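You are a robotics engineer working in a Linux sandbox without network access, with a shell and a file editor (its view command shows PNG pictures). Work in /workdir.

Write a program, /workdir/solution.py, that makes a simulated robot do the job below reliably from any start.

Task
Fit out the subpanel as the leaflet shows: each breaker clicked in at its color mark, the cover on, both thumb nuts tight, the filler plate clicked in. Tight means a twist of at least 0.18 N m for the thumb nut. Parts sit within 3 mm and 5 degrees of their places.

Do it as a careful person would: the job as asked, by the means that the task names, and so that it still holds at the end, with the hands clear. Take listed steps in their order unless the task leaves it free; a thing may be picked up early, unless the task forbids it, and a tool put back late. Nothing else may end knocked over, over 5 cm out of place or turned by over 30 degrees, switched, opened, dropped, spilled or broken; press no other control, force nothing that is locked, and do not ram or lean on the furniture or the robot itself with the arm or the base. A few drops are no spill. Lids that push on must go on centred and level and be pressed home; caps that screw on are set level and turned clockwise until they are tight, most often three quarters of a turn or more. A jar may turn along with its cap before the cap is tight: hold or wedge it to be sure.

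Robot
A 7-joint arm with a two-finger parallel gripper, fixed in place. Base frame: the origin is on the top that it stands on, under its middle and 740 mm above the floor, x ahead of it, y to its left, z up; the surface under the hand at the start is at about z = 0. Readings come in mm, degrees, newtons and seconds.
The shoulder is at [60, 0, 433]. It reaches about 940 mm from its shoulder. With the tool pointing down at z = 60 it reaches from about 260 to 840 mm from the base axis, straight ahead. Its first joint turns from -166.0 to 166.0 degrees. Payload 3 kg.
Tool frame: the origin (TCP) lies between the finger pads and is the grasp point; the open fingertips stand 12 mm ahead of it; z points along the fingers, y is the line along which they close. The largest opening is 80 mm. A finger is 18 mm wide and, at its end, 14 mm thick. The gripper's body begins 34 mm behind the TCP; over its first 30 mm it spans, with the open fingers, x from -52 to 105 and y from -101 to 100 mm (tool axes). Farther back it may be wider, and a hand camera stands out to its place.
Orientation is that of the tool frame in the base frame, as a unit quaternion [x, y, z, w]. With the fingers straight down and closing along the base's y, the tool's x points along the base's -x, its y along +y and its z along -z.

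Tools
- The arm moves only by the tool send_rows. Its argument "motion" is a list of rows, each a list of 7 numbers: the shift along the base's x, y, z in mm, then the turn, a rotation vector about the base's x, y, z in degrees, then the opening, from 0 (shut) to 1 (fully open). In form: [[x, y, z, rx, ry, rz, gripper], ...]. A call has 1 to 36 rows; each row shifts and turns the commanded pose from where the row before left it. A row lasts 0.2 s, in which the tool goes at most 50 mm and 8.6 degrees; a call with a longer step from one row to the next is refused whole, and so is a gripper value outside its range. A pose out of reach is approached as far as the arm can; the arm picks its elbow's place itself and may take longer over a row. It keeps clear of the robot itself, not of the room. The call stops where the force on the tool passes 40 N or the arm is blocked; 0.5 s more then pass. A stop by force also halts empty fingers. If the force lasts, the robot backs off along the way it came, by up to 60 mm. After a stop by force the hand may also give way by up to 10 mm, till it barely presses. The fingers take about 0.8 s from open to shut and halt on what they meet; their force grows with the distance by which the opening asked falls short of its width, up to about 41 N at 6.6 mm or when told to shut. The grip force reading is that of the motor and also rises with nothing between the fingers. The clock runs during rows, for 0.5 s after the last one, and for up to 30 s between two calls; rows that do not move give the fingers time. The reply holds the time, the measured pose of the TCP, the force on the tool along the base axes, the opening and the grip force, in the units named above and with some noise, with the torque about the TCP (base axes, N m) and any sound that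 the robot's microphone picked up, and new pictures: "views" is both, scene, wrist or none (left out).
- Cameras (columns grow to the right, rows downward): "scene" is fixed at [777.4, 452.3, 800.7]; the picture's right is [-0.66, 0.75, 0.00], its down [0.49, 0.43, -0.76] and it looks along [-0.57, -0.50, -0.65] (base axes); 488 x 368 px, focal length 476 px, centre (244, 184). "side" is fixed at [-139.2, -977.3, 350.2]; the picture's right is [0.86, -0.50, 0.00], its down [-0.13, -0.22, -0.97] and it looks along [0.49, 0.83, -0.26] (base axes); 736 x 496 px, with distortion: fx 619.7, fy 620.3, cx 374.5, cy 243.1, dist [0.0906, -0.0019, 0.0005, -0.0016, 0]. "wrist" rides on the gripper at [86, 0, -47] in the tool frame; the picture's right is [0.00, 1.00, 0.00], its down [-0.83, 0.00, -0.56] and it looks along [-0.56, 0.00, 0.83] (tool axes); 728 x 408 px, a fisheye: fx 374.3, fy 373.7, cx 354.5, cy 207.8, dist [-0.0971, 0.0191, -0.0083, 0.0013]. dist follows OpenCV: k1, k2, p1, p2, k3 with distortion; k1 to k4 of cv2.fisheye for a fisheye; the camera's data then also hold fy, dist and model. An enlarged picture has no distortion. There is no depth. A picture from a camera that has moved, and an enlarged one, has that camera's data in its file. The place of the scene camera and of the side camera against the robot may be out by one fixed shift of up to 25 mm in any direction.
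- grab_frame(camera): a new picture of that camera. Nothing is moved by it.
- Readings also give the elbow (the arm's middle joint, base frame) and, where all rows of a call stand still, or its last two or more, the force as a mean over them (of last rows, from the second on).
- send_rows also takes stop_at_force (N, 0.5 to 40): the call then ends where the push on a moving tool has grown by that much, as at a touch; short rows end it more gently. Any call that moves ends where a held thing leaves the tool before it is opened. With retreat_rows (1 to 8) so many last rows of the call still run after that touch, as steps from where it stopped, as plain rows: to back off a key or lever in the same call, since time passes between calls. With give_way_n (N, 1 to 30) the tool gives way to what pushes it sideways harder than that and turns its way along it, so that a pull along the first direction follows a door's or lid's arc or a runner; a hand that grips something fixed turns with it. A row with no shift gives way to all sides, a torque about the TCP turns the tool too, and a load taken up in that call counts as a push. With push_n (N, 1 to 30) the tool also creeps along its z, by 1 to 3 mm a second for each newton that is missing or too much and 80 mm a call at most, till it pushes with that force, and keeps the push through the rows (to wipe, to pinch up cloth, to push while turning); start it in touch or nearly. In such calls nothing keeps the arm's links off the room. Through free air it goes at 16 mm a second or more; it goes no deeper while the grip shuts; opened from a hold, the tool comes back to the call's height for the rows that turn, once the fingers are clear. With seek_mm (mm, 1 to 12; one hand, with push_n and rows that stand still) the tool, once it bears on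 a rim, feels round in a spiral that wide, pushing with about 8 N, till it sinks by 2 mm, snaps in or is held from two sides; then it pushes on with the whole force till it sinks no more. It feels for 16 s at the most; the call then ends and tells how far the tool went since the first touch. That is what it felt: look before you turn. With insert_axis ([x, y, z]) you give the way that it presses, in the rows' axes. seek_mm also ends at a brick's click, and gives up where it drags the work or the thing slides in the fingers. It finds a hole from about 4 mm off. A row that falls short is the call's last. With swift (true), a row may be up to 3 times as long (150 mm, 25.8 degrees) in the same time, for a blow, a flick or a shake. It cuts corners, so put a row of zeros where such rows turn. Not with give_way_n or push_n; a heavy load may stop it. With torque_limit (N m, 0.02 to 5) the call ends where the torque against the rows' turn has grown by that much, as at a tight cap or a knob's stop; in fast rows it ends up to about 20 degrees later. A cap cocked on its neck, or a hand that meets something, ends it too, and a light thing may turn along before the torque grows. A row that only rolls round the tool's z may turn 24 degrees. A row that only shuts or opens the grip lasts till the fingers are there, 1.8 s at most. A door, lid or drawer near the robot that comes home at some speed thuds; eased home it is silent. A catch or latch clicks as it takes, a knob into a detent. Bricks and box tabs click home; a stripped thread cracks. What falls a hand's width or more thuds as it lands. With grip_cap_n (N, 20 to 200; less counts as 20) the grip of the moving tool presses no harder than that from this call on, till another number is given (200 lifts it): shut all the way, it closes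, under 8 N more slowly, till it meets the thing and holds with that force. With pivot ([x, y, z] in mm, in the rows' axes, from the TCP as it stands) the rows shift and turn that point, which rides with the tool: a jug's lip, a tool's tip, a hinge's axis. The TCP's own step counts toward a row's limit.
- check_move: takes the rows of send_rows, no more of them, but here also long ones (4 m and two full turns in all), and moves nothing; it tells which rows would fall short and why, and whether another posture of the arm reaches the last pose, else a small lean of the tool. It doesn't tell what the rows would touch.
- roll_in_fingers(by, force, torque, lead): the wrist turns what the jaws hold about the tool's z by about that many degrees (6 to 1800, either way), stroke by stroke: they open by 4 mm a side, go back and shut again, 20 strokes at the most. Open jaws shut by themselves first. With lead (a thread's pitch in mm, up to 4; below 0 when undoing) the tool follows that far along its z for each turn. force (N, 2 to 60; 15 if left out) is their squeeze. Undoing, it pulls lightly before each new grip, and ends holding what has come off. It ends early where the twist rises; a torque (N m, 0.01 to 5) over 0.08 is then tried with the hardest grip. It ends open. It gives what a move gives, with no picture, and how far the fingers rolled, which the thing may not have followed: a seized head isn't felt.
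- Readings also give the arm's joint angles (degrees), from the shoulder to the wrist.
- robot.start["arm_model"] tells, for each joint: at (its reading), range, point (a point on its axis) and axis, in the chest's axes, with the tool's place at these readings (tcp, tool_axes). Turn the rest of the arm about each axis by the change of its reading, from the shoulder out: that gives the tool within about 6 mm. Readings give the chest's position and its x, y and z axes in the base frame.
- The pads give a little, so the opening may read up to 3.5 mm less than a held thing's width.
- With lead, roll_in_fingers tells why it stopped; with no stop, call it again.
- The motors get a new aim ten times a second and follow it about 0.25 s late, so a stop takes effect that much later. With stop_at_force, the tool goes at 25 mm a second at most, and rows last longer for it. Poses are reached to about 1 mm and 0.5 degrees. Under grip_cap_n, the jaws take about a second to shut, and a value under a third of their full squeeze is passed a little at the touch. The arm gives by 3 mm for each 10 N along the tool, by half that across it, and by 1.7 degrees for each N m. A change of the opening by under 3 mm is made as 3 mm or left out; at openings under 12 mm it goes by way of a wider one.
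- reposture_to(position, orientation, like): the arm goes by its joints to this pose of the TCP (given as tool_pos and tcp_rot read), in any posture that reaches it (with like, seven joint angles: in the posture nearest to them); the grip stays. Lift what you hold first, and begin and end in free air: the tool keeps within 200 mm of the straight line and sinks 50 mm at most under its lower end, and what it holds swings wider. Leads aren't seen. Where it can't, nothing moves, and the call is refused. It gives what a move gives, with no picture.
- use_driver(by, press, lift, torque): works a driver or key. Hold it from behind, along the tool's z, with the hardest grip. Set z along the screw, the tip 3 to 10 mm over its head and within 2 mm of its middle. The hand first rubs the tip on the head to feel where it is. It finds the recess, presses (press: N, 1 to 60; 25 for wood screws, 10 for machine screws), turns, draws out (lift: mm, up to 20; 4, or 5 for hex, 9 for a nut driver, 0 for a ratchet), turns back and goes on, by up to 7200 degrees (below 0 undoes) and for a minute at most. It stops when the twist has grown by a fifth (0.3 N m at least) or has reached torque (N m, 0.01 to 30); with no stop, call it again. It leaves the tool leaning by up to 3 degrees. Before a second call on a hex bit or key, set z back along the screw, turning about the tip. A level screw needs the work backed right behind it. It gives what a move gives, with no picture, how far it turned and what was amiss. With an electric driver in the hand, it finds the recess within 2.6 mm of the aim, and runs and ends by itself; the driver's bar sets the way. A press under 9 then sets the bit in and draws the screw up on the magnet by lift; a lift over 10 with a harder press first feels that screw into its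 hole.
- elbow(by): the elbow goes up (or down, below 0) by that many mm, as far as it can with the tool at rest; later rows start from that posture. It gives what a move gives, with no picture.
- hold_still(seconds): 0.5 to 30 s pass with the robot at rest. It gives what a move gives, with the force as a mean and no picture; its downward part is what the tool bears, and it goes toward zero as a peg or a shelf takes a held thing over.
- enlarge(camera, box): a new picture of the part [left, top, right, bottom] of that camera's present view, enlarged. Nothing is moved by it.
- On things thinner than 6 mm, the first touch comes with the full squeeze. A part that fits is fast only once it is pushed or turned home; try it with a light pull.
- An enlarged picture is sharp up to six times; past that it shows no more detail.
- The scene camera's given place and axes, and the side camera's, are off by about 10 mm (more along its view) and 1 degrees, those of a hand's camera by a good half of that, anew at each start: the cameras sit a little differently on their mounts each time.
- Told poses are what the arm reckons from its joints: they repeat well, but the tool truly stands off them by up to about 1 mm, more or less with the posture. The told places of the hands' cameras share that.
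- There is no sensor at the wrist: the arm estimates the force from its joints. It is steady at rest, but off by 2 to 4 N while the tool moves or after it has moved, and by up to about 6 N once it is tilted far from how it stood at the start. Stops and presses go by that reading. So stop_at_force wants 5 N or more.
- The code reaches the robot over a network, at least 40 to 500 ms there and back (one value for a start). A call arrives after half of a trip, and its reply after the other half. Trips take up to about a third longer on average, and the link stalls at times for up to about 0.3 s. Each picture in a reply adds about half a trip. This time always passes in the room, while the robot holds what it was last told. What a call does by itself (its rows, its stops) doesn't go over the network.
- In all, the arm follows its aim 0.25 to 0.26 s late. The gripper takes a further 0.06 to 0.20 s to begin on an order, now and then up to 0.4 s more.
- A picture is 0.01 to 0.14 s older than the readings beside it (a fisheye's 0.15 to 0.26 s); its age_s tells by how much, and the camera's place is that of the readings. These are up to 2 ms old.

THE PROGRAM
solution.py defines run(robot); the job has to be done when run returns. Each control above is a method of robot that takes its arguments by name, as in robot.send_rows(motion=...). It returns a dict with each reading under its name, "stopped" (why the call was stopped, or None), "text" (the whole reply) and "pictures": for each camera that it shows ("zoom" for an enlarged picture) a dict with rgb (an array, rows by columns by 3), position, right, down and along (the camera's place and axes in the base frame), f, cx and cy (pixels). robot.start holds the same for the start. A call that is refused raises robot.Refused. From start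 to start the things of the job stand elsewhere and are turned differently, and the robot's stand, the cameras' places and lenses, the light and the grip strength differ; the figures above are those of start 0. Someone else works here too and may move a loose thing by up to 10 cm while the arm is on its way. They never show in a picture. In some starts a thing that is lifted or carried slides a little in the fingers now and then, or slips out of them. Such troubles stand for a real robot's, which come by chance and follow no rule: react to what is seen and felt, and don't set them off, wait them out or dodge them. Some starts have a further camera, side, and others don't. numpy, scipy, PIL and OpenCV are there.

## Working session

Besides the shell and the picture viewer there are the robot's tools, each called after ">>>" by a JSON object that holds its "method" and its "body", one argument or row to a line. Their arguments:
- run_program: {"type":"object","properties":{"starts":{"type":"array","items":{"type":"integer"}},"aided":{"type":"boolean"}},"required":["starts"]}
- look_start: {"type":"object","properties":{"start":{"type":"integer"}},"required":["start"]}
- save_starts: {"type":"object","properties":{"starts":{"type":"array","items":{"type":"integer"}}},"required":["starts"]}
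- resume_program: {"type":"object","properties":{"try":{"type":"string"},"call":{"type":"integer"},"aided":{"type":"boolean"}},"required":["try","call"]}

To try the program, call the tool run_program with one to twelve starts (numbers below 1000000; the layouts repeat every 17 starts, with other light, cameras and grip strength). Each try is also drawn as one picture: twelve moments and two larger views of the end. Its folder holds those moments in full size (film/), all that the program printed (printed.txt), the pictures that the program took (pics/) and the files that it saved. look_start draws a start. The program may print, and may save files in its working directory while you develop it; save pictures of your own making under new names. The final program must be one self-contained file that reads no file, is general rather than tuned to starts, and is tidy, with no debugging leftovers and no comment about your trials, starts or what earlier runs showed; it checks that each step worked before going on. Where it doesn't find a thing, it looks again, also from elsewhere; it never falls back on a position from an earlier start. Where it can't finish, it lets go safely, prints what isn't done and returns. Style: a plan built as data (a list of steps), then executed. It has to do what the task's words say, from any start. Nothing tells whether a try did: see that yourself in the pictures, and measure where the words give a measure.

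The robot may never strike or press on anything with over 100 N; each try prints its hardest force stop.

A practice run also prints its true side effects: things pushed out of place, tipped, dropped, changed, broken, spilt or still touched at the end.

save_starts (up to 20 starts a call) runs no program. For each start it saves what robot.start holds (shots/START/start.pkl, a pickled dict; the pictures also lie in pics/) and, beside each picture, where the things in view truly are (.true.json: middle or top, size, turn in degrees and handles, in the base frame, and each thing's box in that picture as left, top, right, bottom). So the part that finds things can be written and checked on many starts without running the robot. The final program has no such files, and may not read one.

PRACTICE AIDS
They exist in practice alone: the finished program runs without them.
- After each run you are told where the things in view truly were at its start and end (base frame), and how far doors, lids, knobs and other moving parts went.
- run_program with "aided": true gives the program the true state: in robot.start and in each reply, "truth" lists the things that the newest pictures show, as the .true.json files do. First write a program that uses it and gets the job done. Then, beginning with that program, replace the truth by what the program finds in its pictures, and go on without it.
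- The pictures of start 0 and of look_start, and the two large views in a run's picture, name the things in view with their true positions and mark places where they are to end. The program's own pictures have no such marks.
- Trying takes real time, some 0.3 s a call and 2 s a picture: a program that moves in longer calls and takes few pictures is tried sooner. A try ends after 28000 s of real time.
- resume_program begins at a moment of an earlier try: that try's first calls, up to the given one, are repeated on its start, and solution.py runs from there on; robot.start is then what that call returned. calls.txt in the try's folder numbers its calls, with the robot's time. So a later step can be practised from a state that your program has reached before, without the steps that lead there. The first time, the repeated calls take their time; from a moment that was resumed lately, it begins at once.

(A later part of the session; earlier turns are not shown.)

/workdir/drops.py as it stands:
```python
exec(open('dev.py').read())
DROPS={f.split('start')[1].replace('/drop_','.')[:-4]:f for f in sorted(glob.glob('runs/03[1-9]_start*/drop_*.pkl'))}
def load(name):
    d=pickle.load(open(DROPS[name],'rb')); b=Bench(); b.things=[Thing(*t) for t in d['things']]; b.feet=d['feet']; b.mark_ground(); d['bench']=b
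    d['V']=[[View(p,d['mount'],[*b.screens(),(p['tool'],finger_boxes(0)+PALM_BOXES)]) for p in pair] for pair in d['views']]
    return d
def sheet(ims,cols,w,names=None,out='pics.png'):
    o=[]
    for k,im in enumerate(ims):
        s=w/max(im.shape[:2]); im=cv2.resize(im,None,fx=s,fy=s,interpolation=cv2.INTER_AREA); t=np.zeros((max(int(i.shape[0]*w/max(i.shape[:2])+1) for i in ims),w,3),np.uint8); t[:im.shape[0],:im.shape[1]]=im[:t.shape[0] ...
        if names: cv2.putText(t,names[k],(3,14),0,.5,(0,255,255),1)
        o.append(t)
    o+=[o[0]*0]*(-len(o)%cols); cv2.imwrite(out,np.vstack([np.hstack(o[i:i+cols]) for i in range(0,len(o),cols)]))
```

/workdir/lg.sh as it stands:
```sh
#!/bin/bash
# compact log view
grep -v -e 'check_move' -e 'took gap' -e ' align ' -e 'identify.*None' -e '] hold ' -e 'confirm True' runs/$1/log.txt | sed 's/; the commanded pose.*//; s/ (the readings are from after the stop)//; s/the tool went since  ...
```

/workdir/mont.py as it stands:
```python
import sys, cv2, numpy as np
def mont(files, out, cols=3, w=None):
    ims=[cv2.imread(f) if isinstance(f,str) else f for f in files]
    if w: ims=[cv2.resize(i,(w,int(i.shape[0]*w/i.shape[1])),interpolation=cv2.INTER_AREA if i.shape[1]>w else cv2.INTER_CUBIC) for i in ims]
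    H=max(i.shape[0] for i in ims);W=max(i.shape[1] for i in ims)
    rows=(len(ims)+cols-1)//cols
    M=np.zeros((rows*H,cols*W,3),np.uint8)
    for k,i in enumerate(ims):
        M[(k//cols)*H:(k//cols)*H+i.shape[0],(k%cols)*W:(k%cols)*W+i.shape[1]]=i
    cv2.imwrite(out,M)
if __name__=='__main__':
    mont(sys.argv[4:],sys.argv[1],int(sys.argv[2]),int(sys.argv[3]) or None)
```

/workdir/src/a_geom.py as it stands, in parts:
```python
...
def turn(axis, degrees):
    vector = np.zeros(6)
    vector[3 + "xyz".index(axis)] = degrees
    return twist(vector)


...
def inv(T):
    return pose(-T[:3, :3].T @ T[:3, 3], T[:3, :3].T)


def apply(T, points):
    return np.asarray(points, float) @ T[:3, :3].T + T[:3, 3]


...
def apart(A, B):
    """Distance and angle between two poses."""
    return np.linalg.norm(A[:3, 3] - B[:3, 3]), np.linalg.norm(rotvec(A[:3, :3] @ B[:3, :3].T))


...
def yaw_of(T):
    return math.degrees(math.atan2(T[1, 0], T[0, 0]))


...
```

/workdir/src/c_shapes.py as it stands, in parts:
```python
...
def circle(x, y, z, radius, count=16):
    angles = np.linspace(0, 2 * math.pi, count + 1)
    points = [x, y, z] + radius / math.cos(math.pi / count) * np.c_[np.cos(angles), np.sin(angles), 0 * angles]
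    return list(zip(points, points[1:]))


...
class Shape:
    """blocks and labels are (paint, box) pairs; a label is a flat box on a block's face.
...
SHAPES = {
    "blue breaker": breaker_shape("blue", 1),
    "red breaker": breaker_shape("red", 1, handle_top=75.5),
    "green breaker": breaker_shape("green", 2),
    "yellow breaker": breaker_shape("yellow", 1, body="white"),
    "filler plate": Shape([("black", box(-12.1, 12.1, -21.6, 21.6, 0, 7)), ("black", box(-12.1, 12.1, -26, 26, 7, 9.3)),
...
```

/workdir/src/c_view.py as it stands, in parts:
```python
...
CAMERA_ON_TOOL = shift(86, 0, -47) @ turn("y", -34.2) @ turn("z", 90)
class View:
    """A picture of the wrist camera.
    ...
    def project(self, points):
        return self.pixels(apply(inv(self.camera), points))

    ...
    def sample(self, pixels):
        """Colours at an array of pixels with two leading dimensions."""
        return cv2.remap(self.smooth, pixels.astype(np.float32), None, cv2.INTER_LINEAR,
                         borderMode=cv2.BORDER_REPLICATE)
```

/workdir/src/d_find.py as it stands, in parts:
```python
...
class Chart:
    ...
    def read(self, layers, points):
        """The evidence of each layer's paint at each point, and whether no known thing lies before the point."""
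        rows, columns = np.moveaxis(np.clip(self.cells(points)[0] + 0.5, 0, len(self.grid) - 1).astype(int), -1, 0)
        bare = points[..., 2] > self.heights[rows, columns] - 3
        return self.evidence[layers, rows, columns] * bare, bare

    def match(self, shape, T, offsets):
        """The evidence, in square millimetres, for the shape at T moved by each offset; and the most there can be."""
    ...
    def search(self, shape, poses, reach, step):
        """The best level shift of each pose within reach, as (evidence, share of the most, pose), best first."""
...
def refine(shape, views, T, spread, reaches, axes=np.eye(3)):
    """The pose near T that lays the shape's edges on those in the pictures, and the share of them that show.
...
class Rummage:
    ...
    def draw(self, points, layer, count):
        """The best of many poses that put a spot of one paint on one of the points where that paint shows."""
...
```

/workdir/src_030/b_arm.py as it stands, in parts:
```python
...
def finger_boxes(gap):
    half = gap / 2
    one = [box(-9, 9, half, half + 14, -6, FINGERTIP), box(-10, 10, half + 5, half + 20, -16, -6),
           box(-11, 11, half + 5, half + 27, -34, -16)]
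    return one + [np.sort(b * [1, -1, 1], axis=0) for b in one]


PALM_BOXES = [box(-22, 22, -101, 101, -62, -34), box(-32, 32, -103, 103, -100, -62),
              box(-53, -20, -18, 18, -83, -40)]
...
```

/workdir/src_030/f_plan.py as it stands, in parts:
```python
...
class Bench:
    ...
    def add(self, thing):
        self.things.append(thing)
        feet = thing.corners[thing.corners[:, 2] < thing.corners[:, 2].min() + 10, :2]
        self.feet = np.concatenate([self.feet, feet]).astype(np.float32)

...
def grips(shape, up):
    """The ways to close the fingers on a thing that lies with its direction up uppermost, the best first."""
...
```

View /workdir/pics.png

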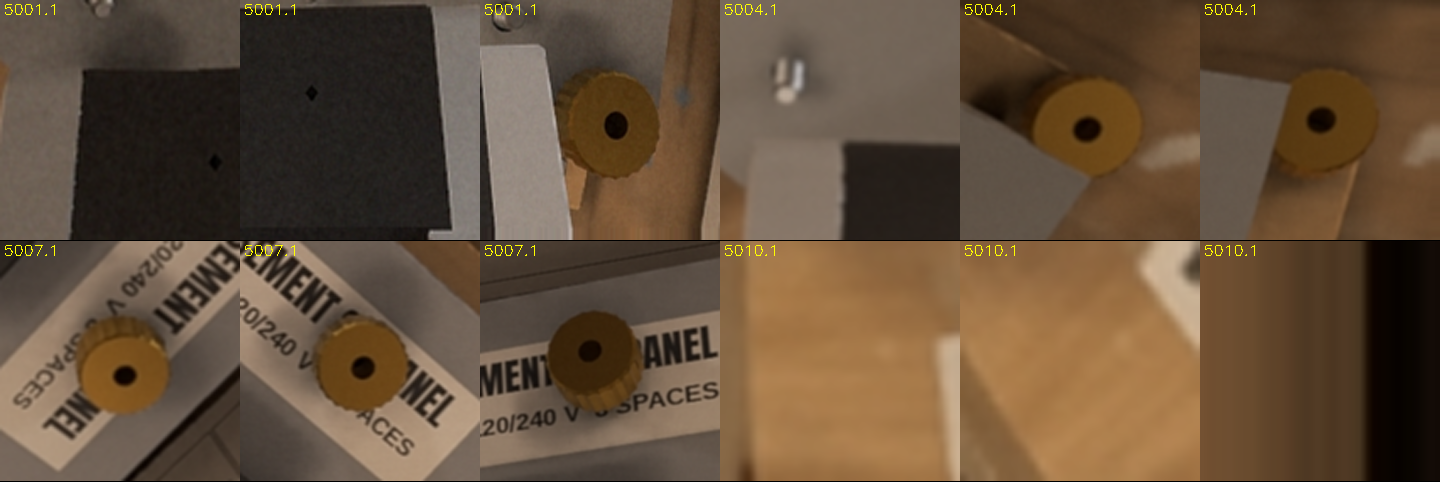

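```bash
cd /workdir; ./lg.sh 031_start5010 170 | tail -32; cat > /tmp/l.py <<'E'
exec(open('rum.py').read().split("if __name__")[0])
d=load('5010.1'); print(d['point'],d['at'],[(k,T[:3,3].round(),round(yaw_of(T))) for k,T,_ in d['things']]); print([(t['name'],t.get('centre')) for t in d['truth']])
E
python3 /tmp/l.py | sed 's/array//g'
```

```text
[5 t7 p1] found panel [312.97 -47.07  49.85] -90.1 [0.66 0.36] err [-72.  198.9  24.9]
[8 t10 p2] found leaflet [578.49  19.34 138.84] -87.6 [0.89 0.75] err [-16.5   0.3   5.8]
[27 t44 p9] found cover [239.73 272.92  13.09] -99.2 [0.84 0.71] err [ 0.7 -1.1  0.1]
[31 t49 p11] identify [ 115. -589.] ('thumb nut', ([ 116., -591.,    8.]), ([0., 0., 1.]), 'err [ 0.3 -0.2 -0. ]')
[32 t49 p12] identify [ 273. -561.] ('thumb nut', ([ 274., -562.,    8.]), ([-0., -0.,  1.]), 'err [ 0.4 -0.4 -0. ]')
[33 t49 p13] identify [ 133. -333.] ('red breaker', ([ 139., -326.,   12.]), ([ 1., -0., -0.]), 'err [ 1.2 -0.5  0.3]')
[34 t49 p14] identify [ 283. -459.] ('yellow breaker', ([ 278., -465.,   12.]), ([ 1.,  0., -0.]), 'err [ 0.8 -0.6  0.3]')
[35 t49 p15] identify [ 388. -358.] ('red breaker', ([ 385., -365.,   12.]), ([ 1., -0.,  0.]), 'err [ 0.9 -0.3  0.3]')
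[36 t49 p16] identify [ 273. -263.] ('blue breaker', ([ 274., -258.,   12.]), ([1., 0., 0.]), 'err [ 1.3 -0.3  0.3]')
[37 t49 p17] identify [ 399. -242.] ('green breaker', ([ 386., -246.,   25.]), ([ 1.,  0., -0.]), 'err [ 1.3 -0.2 -0. ]')
[38 t49 p18] identify [ 469. -452.] ('blue breaker', ([ 459., -453.,   37.]), ([-0., -0.,  1.]), 'err [ 0.8 -0.9 -0. ]')
[39 t49 p19] identify [ 367. -508.] ('filler plate', ([ 368., -509.,   12.]), ([ 0., -0.,  1.]), 'err [ 0.8 -0.7 -0.7]')
[39 t49 p19] LEG the blue breaker at slot 1 stage cost 21 tilt 0 w 42 [ 459. -453.   37.] -> [400. 175.   0.] [-46.  37.  -2. 114.   3.  30.  48.] 2.2s
[55 t98 p21] lower 0.1 off [0.6 0.1] [ 1.9  0.  -3.3]
[58 t101 p21] LEG the blue breaker at slot 1 final cost 42 tilt 0 w 42 [400. 175.  37.] -> [281.  38.  40.] [  45.   33.  -24.  126. -149.  -26.   56.] 0.1s
      #76 ['went: [-0.3, 0.3, -7.8]', 'heard: snap', 'sank
[76 t130 p23] feel True off [-1.02 -0.5  -0.1 ]
[82 t138 p23] STEP the blue breaker at slot 1 True real 512
[82 t138 p23] LEG the cover final cost 49 tilt 0 w 10 [240. 273.  13.] -> [311. -51.  92.] [115.  23. -46. 157.  71.  18. -80.] 0.5s
[100 t171 p25] lower 0.0 off [ 0.02 -0.21] [ 2.6  0.8 -7.1]
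[103 t175 p25] STEP the cover True real 650
[103 t175 p25] LEG the left thumb nut final cost 27 tilt 0 w 25 [ 274. -562.    8.] -> [373.  54. 101.] [ -78.   37.    9.  114.  -11.   30. -152.] 0.5s
      #115 ['heard: thud']
DROP thumb nut at [ -6. 122. 125.] of 25 31
TRUTH [('subpanel cover', ([ -1.,   0., 105.]), 0), ('fifteen-amp breaker', ([-90., -31.,  77.]), 0)]
[130 t215 p32] LEG the right thumb nut final cost 25 tilt 0 w 25 [ 116. -591.    8.] -> [ 372. -156.  101.] [ -88.   36.    3.  116.   -4.   28. -112.] 0.2s
      #142 ['heard: thud']
DROP thumb nut at [278.  43. 125.] of 18 26
TRUTH [('fifteen-amp breaker', ([207., -37.,  12.]), 90), ('double breaker', ([195.,  75.,  25.]), 90), ('twenty-amp breaker', ([314.,  74.,  12.]), 90)]
[157 t252 p39] LEG the filler plate final cost 42 tilt 0 w 4 [ 368. -509.   12.] -> [ 280. -139.   88.] [  1.  69. -65. 110.  77.  61. -48.] 0.7s
DROP filler plate at [126.  -4. 129.] of 17 20
TRUTH [('subpanel cover', ([ -1.,   0., 105.]), 0), ('fifteen-amp breaker', ([-90., -31.,  77.]), 0)]
[310.58 -50.56  95.  ] [413.    0.4 131.5] [('panel', ([311., -51.,   0.]), -90), ('leaflet', ([577.,  17., 137.]), -87), ('cover', ([311., -51.,  92.]), -90), ('thumb nut', ([ 116., -591.,   -0.]), 0), ('red breaker', ([ 117., -357.,   12.]), 36), ('yellow breaker', ([ 314., -460.,   12.]), -85), ('red breaker', ([ 393., -329.,   12.]), 159), ('blue breaker', ([ 281., -295.,   12.]), -128), ('green breaker', ([ 393., -283.,   25.]), 118), ('blue breaker', ([281.,  38.,  40.]), -90), ('filler plate', ([ 368., -509.,    0.]), -53)]
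[('subpanel cover', [311.0, -50.0, 105.0]), ('fifteen-amp breaker', [273.0, -258.0, 12.0]), ('twenty-amp breaker', [138.0, -326.0, 12.0]), ('double breaker', [385.0, -246.0, 25.0]), ('twenty-amp breaker', [384.0, -365.0, 12.0]), ('fifteen-amp breaker', [280.0, 39.0, 77.0]), ('ground fault breaker', [277.0, -464.0, 12.0]), ('thumb nut', [116.0, -591.0, 8.0]), ('thumb nut', [274.0, -561.0, 20.0]), ('filler plate', [367.0, -508.0, 13.0])]
```

```bash
cd /workdir; python3 - <<'E'
import json,glob
seen=set()
for f in glob.glob('shots/0/pics/*.true.json')+glob.glob('shots/1/pics/*.true.json'):
    d=json.load(open(f))
    for t in (d if isinstance(d,list) else d.get('things',d)):
        if t['name'] not in seen: seen.add(t['name']); print({k:v for k,v in t.items() if k!='box'})
E
```

```text
{'name': 'subpanel cover', 'centre': [279.0, 275.0, 13.0], 'size': [270.0, 220.0, 25.0], 'yaw': -91.0, 'tilt': 0, 'foot_top_z': [0.0, 25.0]}
{'name': 'fifteen-amp breaker', 'centre': [137.0, -273.0, 37.0], 'size': [25.0, 76.0, 74.0], 'yaw': -75.0, 'tilt': 0, 'foot_top_z': [0.0, 74.0]}
{'name': 'twenty-amp breaker', 'centre': [247.0, -337.0, 12.0], 'size': [25.0, 76.0, 76.0], 'yaw': -93.0, 'tilt': 90, 'foot_top_z': [0.0, 25.0]}
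{'name': 'double breaker', 'centre': [411.0, -265.0, 37.0], 'size': [50.0, 76.0, 74.0], 'yaw': -87.0, 'tilt': 0, 'foot_top_z': [0.0, 74.0]}
{'name': 'ground fault breaker', 'centre': [183.0, -428.0, 37.0], 'size': [25.0, 76.0, 74.0], 'yaw': -80.0, 'tilt': 0, 'foot_top_z': [0.0, 74.0]}
{'name': 'thumb nut', 'centre': [127.0, -514.0, 8.0], 'size': [26.0, 26.0, 16.0], 'yaw': 18.0, 'tilt': 0, 'foot_top_z': [0.0, 16.0]}
{'name': 'filler plate', 'centre': [233.0, -579.0, 13.0], 'size': [24.0, 52.0, 25.0], 'yaw': 115.0, 'tilt': 0, 'foot_top_z': [0.0, 25.0]}
```

```bash
cd /workdir; ls runs/030_start4021 runs/030_start4021/pics | head -20; head -5 runs/030_start4021/calls.txt | cut -c1-300; grep -n "" runs/030_start4021/calls.txt | sed -n '40,70p' | cut -c1-200; cat runs/030_start4021/pics/030_zoom.json 2>/dev/null | head -c 900; cat pics.py; grep -h "] hold " runs/0[23]*/log.txt | awk '{print $5}' | sort -n | awk '{a[NR]=$1} END{print NR; for(i=1;i<=30;i++) printf "%s ",a[i]; print ""; for(p=1;p<10;p++) printf "%s ",a[int(NR*p/10)]}'
```

```text
runs/030_start4021:
calls.txt
film
film.png
pics
printed.txt
solution.py

runs/030_start4021/pics:
000_scene.json
000_scene.png
000_side.json
000_side.png
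000_wrist.json
000_wrist.png
006_wrist.json
006_wrist.png
010_wrist.json
010_wrist.png
015_wrist.json
1 1.6 s send_rows
2 3.3 s send_rows
3 6.5 s reposture_to
4 7.4 s send_rows
5 7.6 s grab_frame
40:40 74.2 s enlarge
41:41 77.3 s reposture_to
42:42 78.2 s send_rows
43:43 78.4 s grab_frame
44:44 79.7 s enlarge
45:45 84.2 s send_rows
46:46 87.9 s reposture_to
47:47 88.8 s send_rows
48:48 89.0 s enlarge
49:49 89.8 s check_move
50:50 90.7 s send_rows
51:51 95.1 s send_rows
52:52 96.1 s send_rows
53:53 98.0 s send_rows
54:54 99.7 s send_rows
55:55 100.9 s send_rows
56:56 105.8 s send_rows
57:57 106.0 s enlarge
58:58 107.0 s send_rows
59:59 111.0 s send_rows
60:60 112.9 s send_rows
61:61 114.0 s send_rows
62:62 115.1 s send_rows
63:63 117.0 s send_rows
64:64 121.6 s reposture_to
65:65 122.5 s send_rows
66:66 122.6 s enlarge
67:67 123.4 s check_move
68:68 124.3 s send_rows
69:69 126.7 s send_rows
70:70 127.8 s send_rows
"""pics.py run [first last [cols [width]]]: list or show a run's pictures with the tool's place"""
exec(open('dev.py').read())
run=sys.argv[1]
fs=sorted((f for f in glob.glob(f'runs/{run}/pics/*.png') if '/000_' not in f),key=lambda f:int(f.split('/')[-1].split('_')[0]))
calls=[l.split() for l in open(f'runs/{run}/calls.txt')]
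pc=[c for c in calls if c[3] in('grab_frame','enlarge')]
info=[]; full=None
for k,(f,c) in enumerate(zip(fs,pc),1):
    p=json.load(open(f[:-3]+'json')); info.append((k,c[0],c[1],f,np.round(p['position']).astype(int).tolist()))
if len(sys.argv)==2:
    print(' | '.join(f'{k}:#{n} {float(t):.0f}s {"W" if "wrist" in f else ""}{p}' for k,n,t,f,p in info))
else:
    ks=[int(x) for x in sys.argv[2].split(',')] if ',' in sys.argv[2] else range(*map(int,sys.argv[2].split(':')))
    cols,w=int(sys.argv[3]),int(sys.argv[4]); ims=[]
    for k in ks:
        _,n,t,f,p=info[k-1]; im=cv2.imread(f); im=(255*(im/255.)**.7).astype(np.uint8); s=w/max(im.shape[:2]); im=cv2.resize(im,None,fx=s,fy=s,interpolation=cv2.INTER_AREA)
        o=np.zeros((w,w,3),np.uint8); o[:im.shape[0],:im.shape[1]]=im[:w,:w]; cv2.putText(o,f'{k} #{n} {float(t):.0f}s',(3,14),0,.5,(0,255,255),1); ims.append(o)
    ims+=[ims[0]*0]*(-len(ims)%cols)
    cv2.imwrite('pics.png',np.vstack([np.hstack(ims[i:i+cols]) for i in range(0,len(ims),cols)]))
573
0.22 0.24 0.24 0.25 0.25 0.25 0.29 0.29 0.3 0.32 0.32 0.33 0.33 0.33 0.33 0.34 0.34 0.34 0.34 0.35 0.35 0.35 0.35 0.35 0.35 0.35 0.35 0.35 0.36 0.36 
0.37 0.39 0.41 0.43 0.45 0.46 0.49 0.51 0.57 
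```

```bash
cd /workdir; grep -h "] hold " runs/0[23]*/log.txt | awk '$5<0.32' | cut -c1-120; echo; grep -h "] hold " runs/0[23]*/log.txt | python3 -c "
import sys,re
for l in sys.stdin:
    v=[float(x) for x in re.findall(r'-?\d+\.?\d*',l.split('hold')[1])]
    if abs(v[-2])>2.5: print(l.strip()[:110])
" | head -30; grep -B6 "in the way" runs/0[23]*/log.txt | grep -e hold -e lower -e "way" | cut -c6-150 | head -60
```

```text
[326 t572 p46] hold 0.24 tool-frame shift [-0.18  0.1  -1.74] turn [ 0.  -7.2  0. ]
[624 t1250 p72] hold 0.29 tool-frame shift [-1.62 -0.02 -0.34] turn [-0.  -8.3 -0. ]
[476 t899 p58] hold 0.22 tool-frame shift [-1.11  0.41 -0.4 ] turn [0.  0.7 0. ]
[462 t904 p54] hold 0.25 tool-frame shift [-0.07  0.08 -1.61] turn [ 0.  -5.3 -0. ]
[408 t741 p57] hold 0.25 tool-frame shift [-2.28  0.05 -0.62] turn [-0.  -8.6 -0. ]
[460 t760 p53] hold 0.3 tool-frame shift [-2.02  0.06 -1.26] turn [ -0. -10.   0.]
[346 t709 p48] hold 0.29 tool-frame shift [ 1.54  0.15 -0.37] turn [ 0.6 -0.2  0.1]
[433 t886 p56] hold 0.25 tool-frame shift [ 0.54  0.26 -1.01] turn [ 0.1 -5.1 -0. ]
[434 t889 p5] hold 0.24 tool-frame shift [-0.23  0.31 -0.56] turn [ 0.2 -2.1  0. ]

[326 t572 p46] hold 0.24 tool-frame shift [-0.18  0.1  -1.74] turn [ 0.  -7.2  0. ]
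[624 t1250 p72] hold 0.29 tool-frame shift [-1.62 -0.02 -0.34] turn [-0.  -8.3 -0. ]
[244 t447 p41] hold 0.68 tool-frame shift [ 0.15 -0.1   0.94] turn [ 0.  -2.9 -0.1]
[436 t782 p53] hold 0.43 tool-frame shift [-2.06  0.05 -2.07] turn [ 0.2 -9.9  0. ]
[573 t1084 p62] hold 0.52 tool-frame shift [ 0.81  0.9  -0.6 ] turn [-0.3 -3.1 -0. ]
[346 t622 p52] hold 0.49 tool-frame shift [ 1.36 -0.41 -0.7 ] turn [-0.  -3.7 -0.3]
[152 t252 p31] hold 0.55 tool-frame shift [-2.15 -0.42  0.81] turn [-0.5  7.9 -0.4]
[462 t904 p54] hold 0.25 tool-frame shift [-0.07  0.08 -1.61] turn [ 0.  -5.3 -0. ]
[408 t741 p57] hold 0.25 tool-frame shift [-2.28  0.05 -0.62] turn [-0.  -8.6 -0. ]
[512 t929 p59] hold 0.39 tool-frame shift [-1.52 -0.44  0.  ] turn [-0.2 -2.9 -0.1]
[266 t455 p43] hold 0.55 tool-frame shift [-0.58  0.25  0.2 ] turn [-0.   2.7  0.1]
[351 t581 p51] hold 0.37 tool-frame shift [-2.17  0.   -1.43] turn [ 0.  -9.6  0. ]
[460 t760 p53] hold 0.3 tool-frame shift [-2.02  0.06 -1.26] turn [ -0. -10.   0.]
[573 t956 p57] hold 0.46 tool-frame shift [0.36 0.28 0.08] turn [ 0.1 -2.9 -0.2]
[433 t886 p56] hold 0.25 tool-frame shift [ 0.54  0.26 -1.01] turn [ 0.1 -5.1 -0. ]
[767 t1426 p78] hold 0.53 tool-frame shift [ 0.1   0.32 -0.03] turn [-0.1 -2.8 -0.1]
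[53 t101 p21] hold 0.49 tool-frame shift [ 1.59  0.08 -0.1 ] turn [-0.1 -5.6  0.1]
031_start5005/log.txt-[229 t430 p50] hold 0.48 tool-frame shift [0.11 0.04 0.07] turn [-0.1 -1.2 -0.1]
031_start5005/log.txt-[231 t435 p50] lower 20.13 off [-0.81 -0.39] [ 1.7  4.3 -3.8]
031_start5005/log.txt:the red breaker at slot 5: something is in the way on the bench
031_start5007/log.txt-[196 t310 p46] hold 0.61 tool-frame shift [-0.24  0.63 -0.34] turn [ 0.1 -1.1  0.2]
031_start5007/log.txt-[198 t315 p46] lower 16.98 off [-0.4 -0.6] [-0.8  0.2  1.3]
031_start5007/log.txt:the filler plate: something is in the way on the bench
031_start5007/log.txt-[218 t348 p48] hold 0.59 tool-frame shift [ 0.35  0.79 -1.72] turn [-0.1 -0.6  0.5]
031_start5007/log.txt-[220 t353 p48] lower 17.18 off [ 0.27 -1.06] [2.1 0.2 1.6]
031_start5007/log.txt:the filler plate: something is in the way on the bench
031_start5007/log.txt-[240 t386 p50] hold 0.6 tool-frame shift [ 0.55  0.73 -1.19] turn [ 0.  -0.8  0.4]
031_start5007/log.txt-[242 t391 p50] lower 15.68 off [0.6 0.3] [1.1 0.3 1.8]
031_start5007/log.txt:the filler plate: something is in the way on the bench
031_start5007/log.txt-[262 t426 p52] hold 0.61 tool-frame shift [ 0.11  0.78 -1.61] turn [ 0.  -0.6  0.5]
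031_start5007/log.txt-[264 t430 p52] lower 17.83 off [-0.71  0.41] [3.5 3.5 9.4]
031_start5007/log.txt:the filler plate: something is in the way on the bench
031_start5007/log.txt-[286 t469 p56] hold 0.5 tool-frame shift [ 0.99  0.42 -0.29] turn [-0.  -0.1  0.5]
031_start5007/log.txt-[288 t474 p56] lower 15.9 off [-1.  1.] [0.1 0.8 3.3]
031_start5007/log.txt:the filler plate: something is in the way on the bench
031_start5007/log.txt-[306 t506 p58] hold 0.5 tool-frame shift [-0.34  0.35 -0.59] turn [-0.2  1.5  0.4]
031_start5007/log.txt-[308 t511 p58] lower 16.34 off [0.47 0.46] [1.3 0.8 3.1]
031_start5007/log.txt:the filler plate: something is in the way on the bench
031_start5007/log.txt-[328 t545 p60] hold 0.5 tool-frame shift [-0.    0.36 -1.1 ] turn [-0.1  0.3  0.6]
031_start5007/log.txt-[330 t549 p60] lower 15.4 off [0.5 0.3] [0.3 1.1 3.3]
031_start5007/log.txt:the filler plate: something is in the way on the bench
031_start5007/log.txt-[350 t583 p62] hold 0.51 tool-frame shift [0.04 0.25 1.07] turn [-0.1 -0.5  0.5]
031_start5007/log.txt-[352 t588 p62] lower 17.7 off [-1.  0.] [0.2 0.  3.4]
031_start5007/log.txt:the filler plate: something is in the way on the bench
031_start5007/log.txt-[372 t621 p64] hold 0.51 tool-frame shift [ 0.19  0.32 -0.5 ] turn [-0.   1.2  0.6]
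031_start5007/log.txt-[374 t626 p64] lower 16.0 off [-0.7  1.1] [1.4 0.6 2.2]
031_start5007/log.txt:the filler plate: something is in the way on the bench
031_start5007/log.txt-[392 t658 p66] hold 0.49 tool-frame shift [-0.07  0.17 -0.28] turn [-0.1 -0.5  0.4]
031_start5007/log.txt-[394 t662 p66] lower 16.3 off [0.6 0.2] [2.4 1.4 5.6]
031_start5007/log.txt:the filler plate: something is in the way on the bench
031_start5007/log.txt-[412 t694 p68] hold 0.48 tool-frame shift [-0.38  0.24  0.94] turn [-0.1 -1.5  0.6]
031_start5007/log.txt-[414 t699 p68] lower 17.19 off [-0.09 -0.83] [0.9 1.8 2. ]
031_start5007/log.txt:the filler plate: something is in the way on the bench
031_start5007/log.txt-[434 t733 p70] hold 0.5 tool-frame shift [ 0.07  0.24 -0.7 ] turn [-0.1 -0.9  0.5]
031_start5007/log.txt-[436 t738 p70] lower 15.8 off [-0.3 -0.3] [-0.3  1.5  2.3]
031_start5007/log.txt:the filler plate: something is in the way on the bench
031_start5007/log.txt-[456 t772 p72] hold 0.52 tool-frame shift [-0.76  0.29 -0.68] turn [0.  1.8 0.6]
031_start5007/log.txt-[458 t776 p72] lower 16.88 off [ 0.64 -0.38] [ 0.3 -0.1  2.2]
031_start5007/log.txt:the filler plate: something is in the way on the bench
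031_start5007/log.txt:    raise Trouble("something is in the way on the bench")
031_start5007/log.txt:<run_path>.Trouble: something is in the way on the bench
```

```bash
cd /workdir; cat > holds.py <<'E'
exec(open('dev.py').read())
import re,os
def events(run):
    kind=None
    for l in open(f'runs/{run}/log.txt'):
        m=re.match(r'\[(\d+) t\d+ p(\d+)\] (\w+) (.*)',l)
        if not m: continue
        n,p,what,rest=int(m[1]),int(m[2]),m[3],m[4]
        if what=='LEG':
            kind=next(k for k in SHAPES if k in rest); mm=re.search(r'(final|stage|slide) cost \d+ tilt (\d+) w (\d+)',rest); leg=(mm[1],int(mm[2]),int(mm[3]))
        if what in('hold','confirm'): yield what,n,p,kind,leg,rest
RUNS=[r.split('/')[1] for r in sorted(glob.glob('runs/02[2-5]_*/log.txt')+glob.glob('runs/031_*/log.txt'))]
if __name__=='__main__':
    by={}
    for r in RUNS:
        for what,n,p,kind,leg,rest in events(r):
            if what=='hold':
                v=[float(x) for x in re.findall(r'-?\d+\.?\d*',rest)]; by.setdefault((kind.split()[-1],leg[2]),[]).append(v)
                if abs(v[-2])>2.5: print(r,n,p,kind,leg,rest)
    for k,v in by.items(): v=np.array(v); print(k,len(v),'sup',np.percentile(v[:,0],[0,10,50,90]),'mean',v[:,1:].mean(0),'sd',v[:,1:].std(0))
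E
python3 holds.py
```

```text
024_start2006 326 46 thumb nut ('final', 0, 25) 0.24 tool-frame shift [-0.18  0.1  -1.74] turn [ 0.  -7.2  0. ]
024_start2007 624 72 thumb nut ('final', 0, 25) 0.29 tool-frame shift [-1.62 -0.02 -0.34] turn [-0.  -8.3 -0. ]
024_start2009 244 41 blue breaker ('stage', 22, 42) 0.68 tool-frame shift [ 0.15 -0.1   0.94] turn [ 0.  -2.9 -0.1]
024_start2009 436 53 thumb nut ('final', 0, 25) 0.43 tool-frame shift [-2.06  0.05 -2.07] turn [ 0.2 -9.9  0. ]
024_start2010 573 62 filler plate ('final', 0, 4) 0.52 tool-frame shift [ 0.81  0.9  -0.6 ] turn [-0.3 -3.1 -0. ]
024_start2013 346 52 yellow breaker ('stage', 13, 42) 0.49 tool-frame shift [ 1.36 -0.41 -0.7 ] turn [-0.  -3.7 -0.3]
024_start2020 152 31 red breaker ('stage', 13, 42) 0.55 tool-frame shift [-2.15 -0.42  0.81] turn [-0.5  7.9 -0.4]
025_start2007 462 54 thumb nut ('final', 0, 25) 0.25 tool-frame shift [-0.07  0.08 -1.61] turn [ 0.  -5.3 -0. ]
025_start3011 408 57 thumb nut ('final', 0, 25) 0.25 tool-frame shift [-2.28  0.05 -0.62] turn [-0.  -8.6 -0. ]
025_start3011 512 59 thumb nut ('stage', 27, 25) 0.39 tool-frame shift [-1.52 -0.44  0.  ] turn [-0.2 -2.9 -0.1]
025_start3015 266 43 blue breaker ('stage', 22, 42) 0.55 tool-frame shift [-0.58  0.25  0.2 ] turn [-0.   2.7  0.1]
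025_start3015 351 51 thumb nut ('final', 0, 25) 0.37 tool-frame shift [-2.17  0.   -1.43] turn [ 0.  -9.6  0. ]
025_start3015 460 53 thumb nut ('final', 0, 25) 0.3 tool-frame shift [-2.02  0.06 -1.26] turn [ -0. -10.   0.]
025_start3015 573 57 filler plate ('final', 0, 4) 0.46 tool-frame shift [0.36 0.28 0.08] turn [ 0.1 -2.9 -0.2]
025_start3021 433 56 thumb nut ('final', 0, 25) 0.25 tool-frame shift [ 0.54  0.26 -1.01] turn [ 0.1 -5.1 -0. ]
025_start3022 767 78 filler plate ('final', 0, 4) 0.53 tool-frame shift [ 0.1   0.32 -0.03] turn [-0.1 -2.8 -0.1]
031_start5005 53 21 blue breaker ('stage', 13, 42) 0.49 tool-frame shift [ 1.59  0.08 -0.1 ] turn [-0.1 -5.6  0.1]
('cover', 10) 31 sup [0.4  0.44 0.47 0.51] mean [ 0.08  0.01 -0.41 -0.06  0.02  0.14] sd [0.47 0.56 0.49 0.13 0.15 0.28]
('nut', 25) 66 sup [0.22 0.33 0.45 0.51] mean [-0.67  0.21 -0.02  0.06 -0.76  0.  ] sd [0.62 0.38 0.74 0.15 2.81 0.03]
('breaker', 42) 336 sup [0.29 0.37 0.43 0.55] mean [ 0.14  0.26 -0.42  0.03 -0.2   0.1 ] sd [0.87 0.51 0.67 0.26 0.91 0.38]
('plate', 4) 28 sup [0.41 0.45 0.53 0.64] mean [ 0.26  0.32 -0.41 -0.04 -1.53 -0.04] sd [0.48 0.42 0.6  0.27 1.09 0.17]
('breaker', 64) 11 sup [0.41 0.41 0.45 0.48] mean [ 0.15  0.21 -0.22 -0.13  0.03  0.16] sd [0.51 0.45 0.41 0.31 0.33 0.26]
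('breaker', 50) 18 sup [0.42 0.45 0.63 0.71] mean [-0.07  0.13 -0.57 -0.2  -0.52  0.14] sd [0.79 0.5  0.57 0.2  0.47 0.4 ]
('plate', 24) 17 sup [0.48 0.5  0.52 0.6 ] mean [ 0.13  0.42 -0.69 -0.02 -0.1   0.46] sd [0.47 0.26 0.88 0.09 1.08 0.16]
```

```bash
cd /workdir; cat >> holds.py <<'E'
_C={}
def picture(run,p):
    if run not in _C:
        fs=sorted((f for f in glob.glob(f'runs/{run}/pics/*.png') if '/000_' not in f),key=lambda f:int(f.split('/')[-1].split('_')[0])); _C[run]=fs
    f=_C[run][p-1]; d=json.load(open(f[:-3]+'json')); d['rgb']=cv2.imread(f)[:,:,::-1].copy(); return d
def state_before(run,n):
    k=max(x for x in (int(f.split('_')[-1][:-4]) for f in glob.glob(f'runs/{run}/state_*.pkl')) if x<=n)
    return pickle.load(open(f'runs/{run}/state_{k}.pkl','rb'))
def held_view(run,n,p,width):
    d=picture(run,p); st=state_before(run,n); v=View(d,st['mount']); tool=v.told@inv(CAMERA_ON_TOOL)
    v.screens=[(tool,finger_boxes(width-1.5)+PALM_BOXES)]; return v,tool,st
E
cat > /tmp/l.py <<'E'
__name__='x'; exec(open('holds.py').read()); from drops import sheet
ims=[];names=[]; sh=SHAPES['thumb nut']; hold=grips(sh,(0,0,1))[0].hold
for r,n,p in [('024_start2006',326,46),('024_start2007',624,72),('024_start2009',436,53),('025_start3011',408,57),('025_start3015',351,51),('025_start3015',460,53)]:
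    v,tool,st=held_view(r,n,p,25); T=tool@inv(hold)
    T2,s=refine(sh,[v],T,[2,.4,2,.7,4,.7],(3,1.6,.9,.6),tool[:3,:3]); print(s,apart(T,T2))
    ims+=[draw(v,[(sh,T)]),draw(v,[(sh,T2)])]; names+=[r,'fit']
sheet(ims,4,380,names)
E
python3 /tmp/l.py
```

```text
0.2300706104735854 (np.float64(1.9359935699369877), np.float64(7.414841065594784))
0.30131515883259524 (np.float64(3.9866933483426488), np.float64(8.911763505390304))
0.35550843429732415 (np.float64(4.861584230285292), np.float64(10.28512907325881))
0.2777831290929828 (np.float64(4.43783534472182), np.float64(8.634487684953239))
0.3742366124495694 (np.float64(4.197335207416908), np.float64(9.278352069751543))
0.35511517807301435 (np.float64(4.323078426793318), np.float64(10.295461715022235))
```

View /workdir/pics.png

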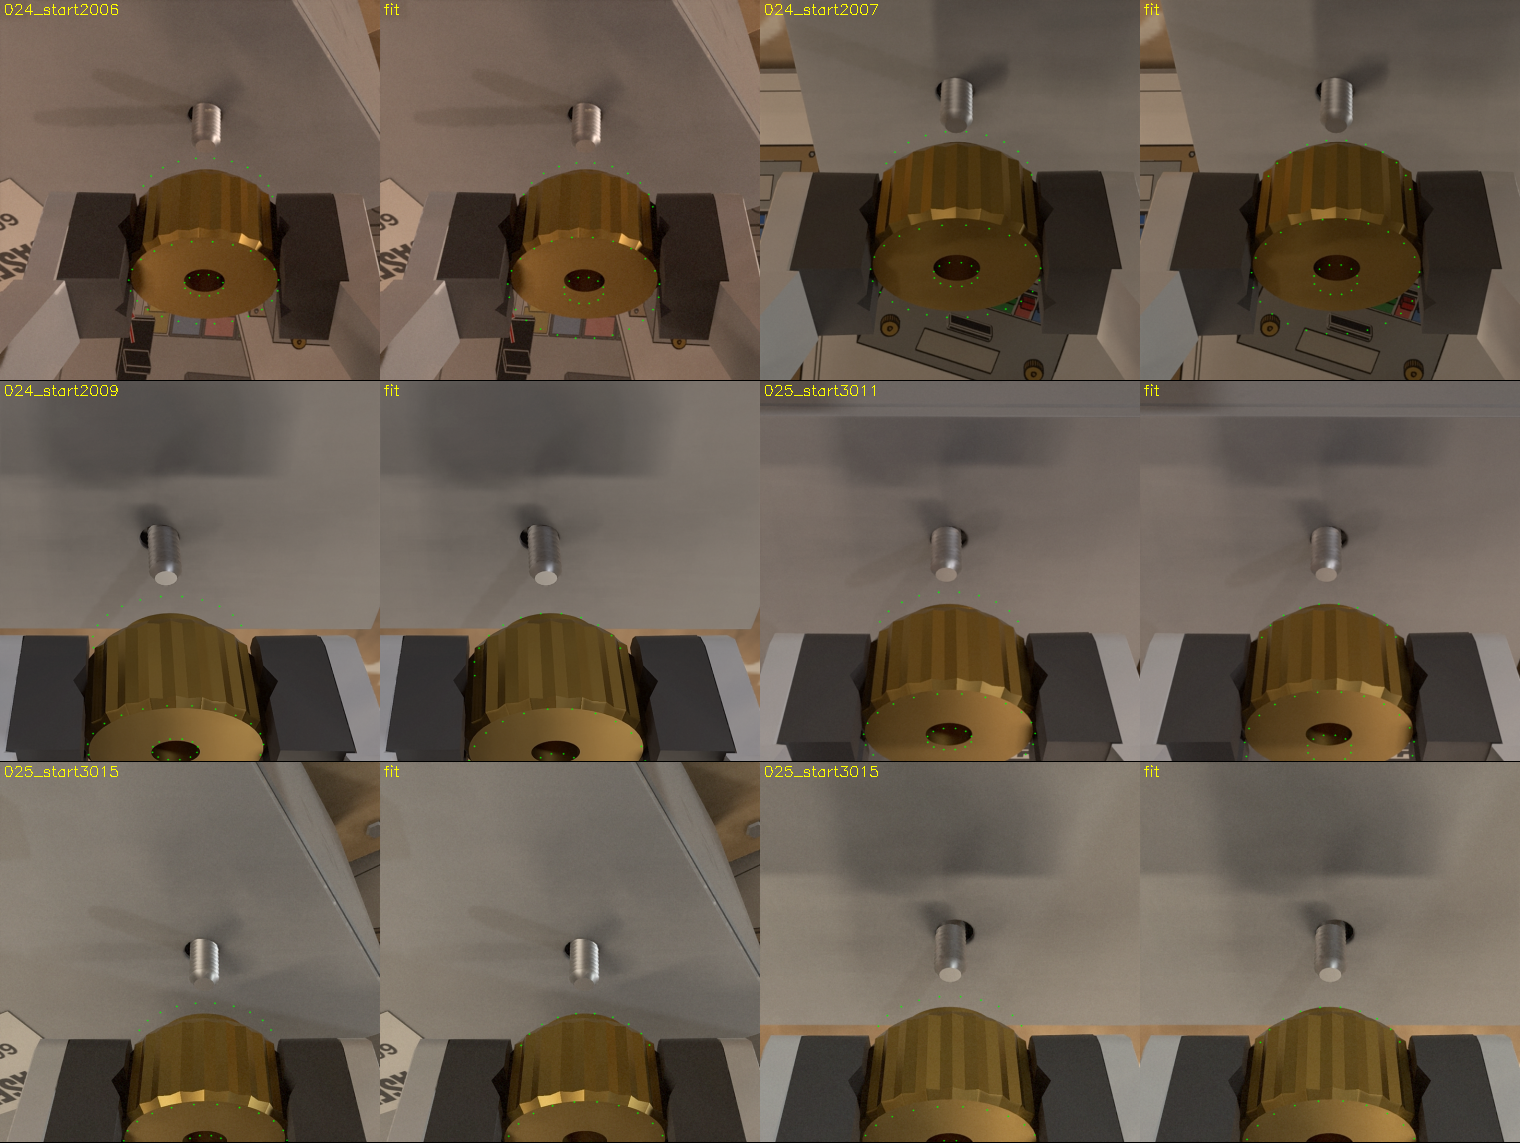

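```bash
cd /workdir; cat > /tmp/l.py <<'E'
__name__='x'; exec(open('holds.py').read()); from drops import sheet
sh=SHAPES['thumb nut']; hold=grips(sh,(0,0,1))[0].hold
def nut(lines): return Shape([('brass',b) for b in sh.boxes],lines=lines,grain=9)
top=nut(circle(0,0,16,12.3,24)+circle(0,0,16,3.25,12))
zs=np.arange(-1,17.1,.25); A=[];B=[];C=[]; rs=np.arange(2,14,.25); ims=[]
for r in RUNS:
    for what,n,p,kind,leg,rest in events(r):
        if what=='hold' and kind=='thumb nut' and leg[1]==0:
            v,tool,st=held_view(r,n,p,25); T=tool@inv(hold)
            T2,s=refine(top,[v],T,[1,.6,.5,.01,.01,.01],(1.6,.9,.6),tool[:3,:3])
            e=apply(inv(T2),v.eye); a0=math.atan2(e[1],e[0])
            def ring(rad,z,lo,hi):
                a=a0+np.radians(np.r_[np.linspace(lo,hi,12),-np.linspace(lo,hi,12)]); P=lambda dz,dr:v.project(apply(T2,np.c_[(rad+dr)*np.cos(a),(rad+dr)*np.sin(a),0*a+z+dz]))[None]
                return np.linalg.norm(v.sample(P(.2,-.2))-v.sample(P(-.2,.2)),axis=-1).mean()
            A.append([ring(12.3,z,30,50) for z in zs]); B.append([ring(x,0,0,12) for x in rs]); C.append([ring(x,16,0,40) for x in rs])
            if len(ims)<4 and len(A)%9==1:
                # unwrapped view from the side
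                yy,zz=np.meshgrid(np.arange(-14,14,.07),np.arange(20,-8,-.07)); xx=np.sqrt(np.maximum(12.3**2-yy**2,0)); im=v.sample(v.project(apply(T2@turn('z',math.degrees(a0)),np.dstack([xx,yy,zz]))))
                im=(255*(im[...,::-1]/255)**.6).astype(np.uint8).copy()
                for z in (0,4,8,12,16): cv2.line(im,(0,int((20-z)/.07)),(30,int((20-z)/.07)),(0,255,0))
                ims.append(im)
print(len(A)); print(dict(zip(zs.tolist(),np.mean(A,0).round().astype(int).tolist()))); print(dict(zip(rs.tolist(),np.mean(B,0).round().astype(int).tolist()))); print(dict(zip(rs.tolist(),np.mean(C,0).round().astype(int).tolist())))
sheet(ims,4,380)
E
python3 /tmp/l.py
```

```text
48
{-1.0: 3, -0.75: 3, -0.5: 3, -0.25: 2, 0.0: 2, 0.25: 2, 0.5: 3, 0.75: 2, 1.0: 3, 1.25: 3, 1.5: 3, 1.75: 3, 2.0: 3, 2.25: 3, 2.5: 4, 2.75: 8, 3.0: 31, 3.25: 59, 3.5: 68, 3.75: 55, 4.0: 26, 4.25: 12, 4.5: 6, 4.75: 5, 5.0: 5, 5.25: 5, 5.5: 5, 5.75: 5, 6.0: 5, 6.25: 5, 6.5: 5, 6.75: 5, 7.0: 5, 7.25: 5, 7.5: 6, 7.75: 6, 8.0: 6, 8.25: 6, 8.5: 7, 8.75: 7, 9.0: 7, 9.25: 7, 9.5: 7, 9.75: 8, 10.0: 8, 10.25: 8, 10.5: 8, 10.75: 8, 11.0: 8, 11.25: 9, 11.5: 10, 11.75: 11, 12.0: 11, 12.25: 10, 12.5: 9, 12.75: 9, 13.0: 9, 13.25: 10, 13.5: 11, 13.75: 17, 14.0: 36, 14.25: 56, 14.5: 55, 14.75: 33, 15.0: 12, 15.25: 6, 15.5: 7, 15.75: 42, 16.0: 63, 16.25: 61, 16.5: 24, 16.75: 6, 17.0: 4}
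{2.0: 2, 2.25: 2, 2.5: 2, 2.75: 2, 3.0: 2, 3.25: 2, 3.5: 2, 3.75: 2, 4.0: 2, 4.25: 2, 4.5: 2, 4.75: 2, 5.0: 2, 5.25: 2, 5.5: 2, 5.75: 2, 6.0: 3, 6.25: 3, 6.5: 4, 6.75: 5, 7.0: 7, 7.25: 9, 7.5: 12, 7.75: 14, 8.0: 34, 8.25: 64, 8.5: 72, 8.75: 64, 9.0: 31, 9.25: 9, 9.5: 6, 9.75: 6, 10.0: 6, 10.25: 6, 10.5: 6, 10.75: 7, 11.0: 7, 11.25: 6, 11.5: 6, 11.75: 6, 12.0: 8, 12.25: 10, 12.5: 12, 12.75: 13, 13.0: 14, 13.25: 16, 13.5: 17, 13.75: 17}
{2.0: 2, 2.25: 3, 2.5: 4, 2.75: 20, 3.0: 71, 3.25: 94, 3.5: 94, 3.75: 84, 4.0: 38, 4.25: 8, 4.5: 4, 4.75: 4, 5.0: 4, 5.25: 4, 5.5: 4, 5.75: 5, 6.0: 5, 6.25: 4, 6.5: 4, 6.75: 4, 7.0: 3, 7.25: 3, 7.5: 3, 7.75: 3, 8.0: 3, 8.25: 3, 8.5: 3, 8.75: 3, 9.0: 3, 9.25: 3, 9.5: 4, 9.75: 4, 10.0: 4, 10.25: 4, 10.5: 4, 10.75: 4, 11.0: 4, 11.25: 5, 11.5: 7, 11.75: 24, 12.0: 43, 12.25: 45, 12.5: 41, 12.75: 21, 13.0: 5, 13.25: 5, 13.5: 7, 13.75: 16}
```

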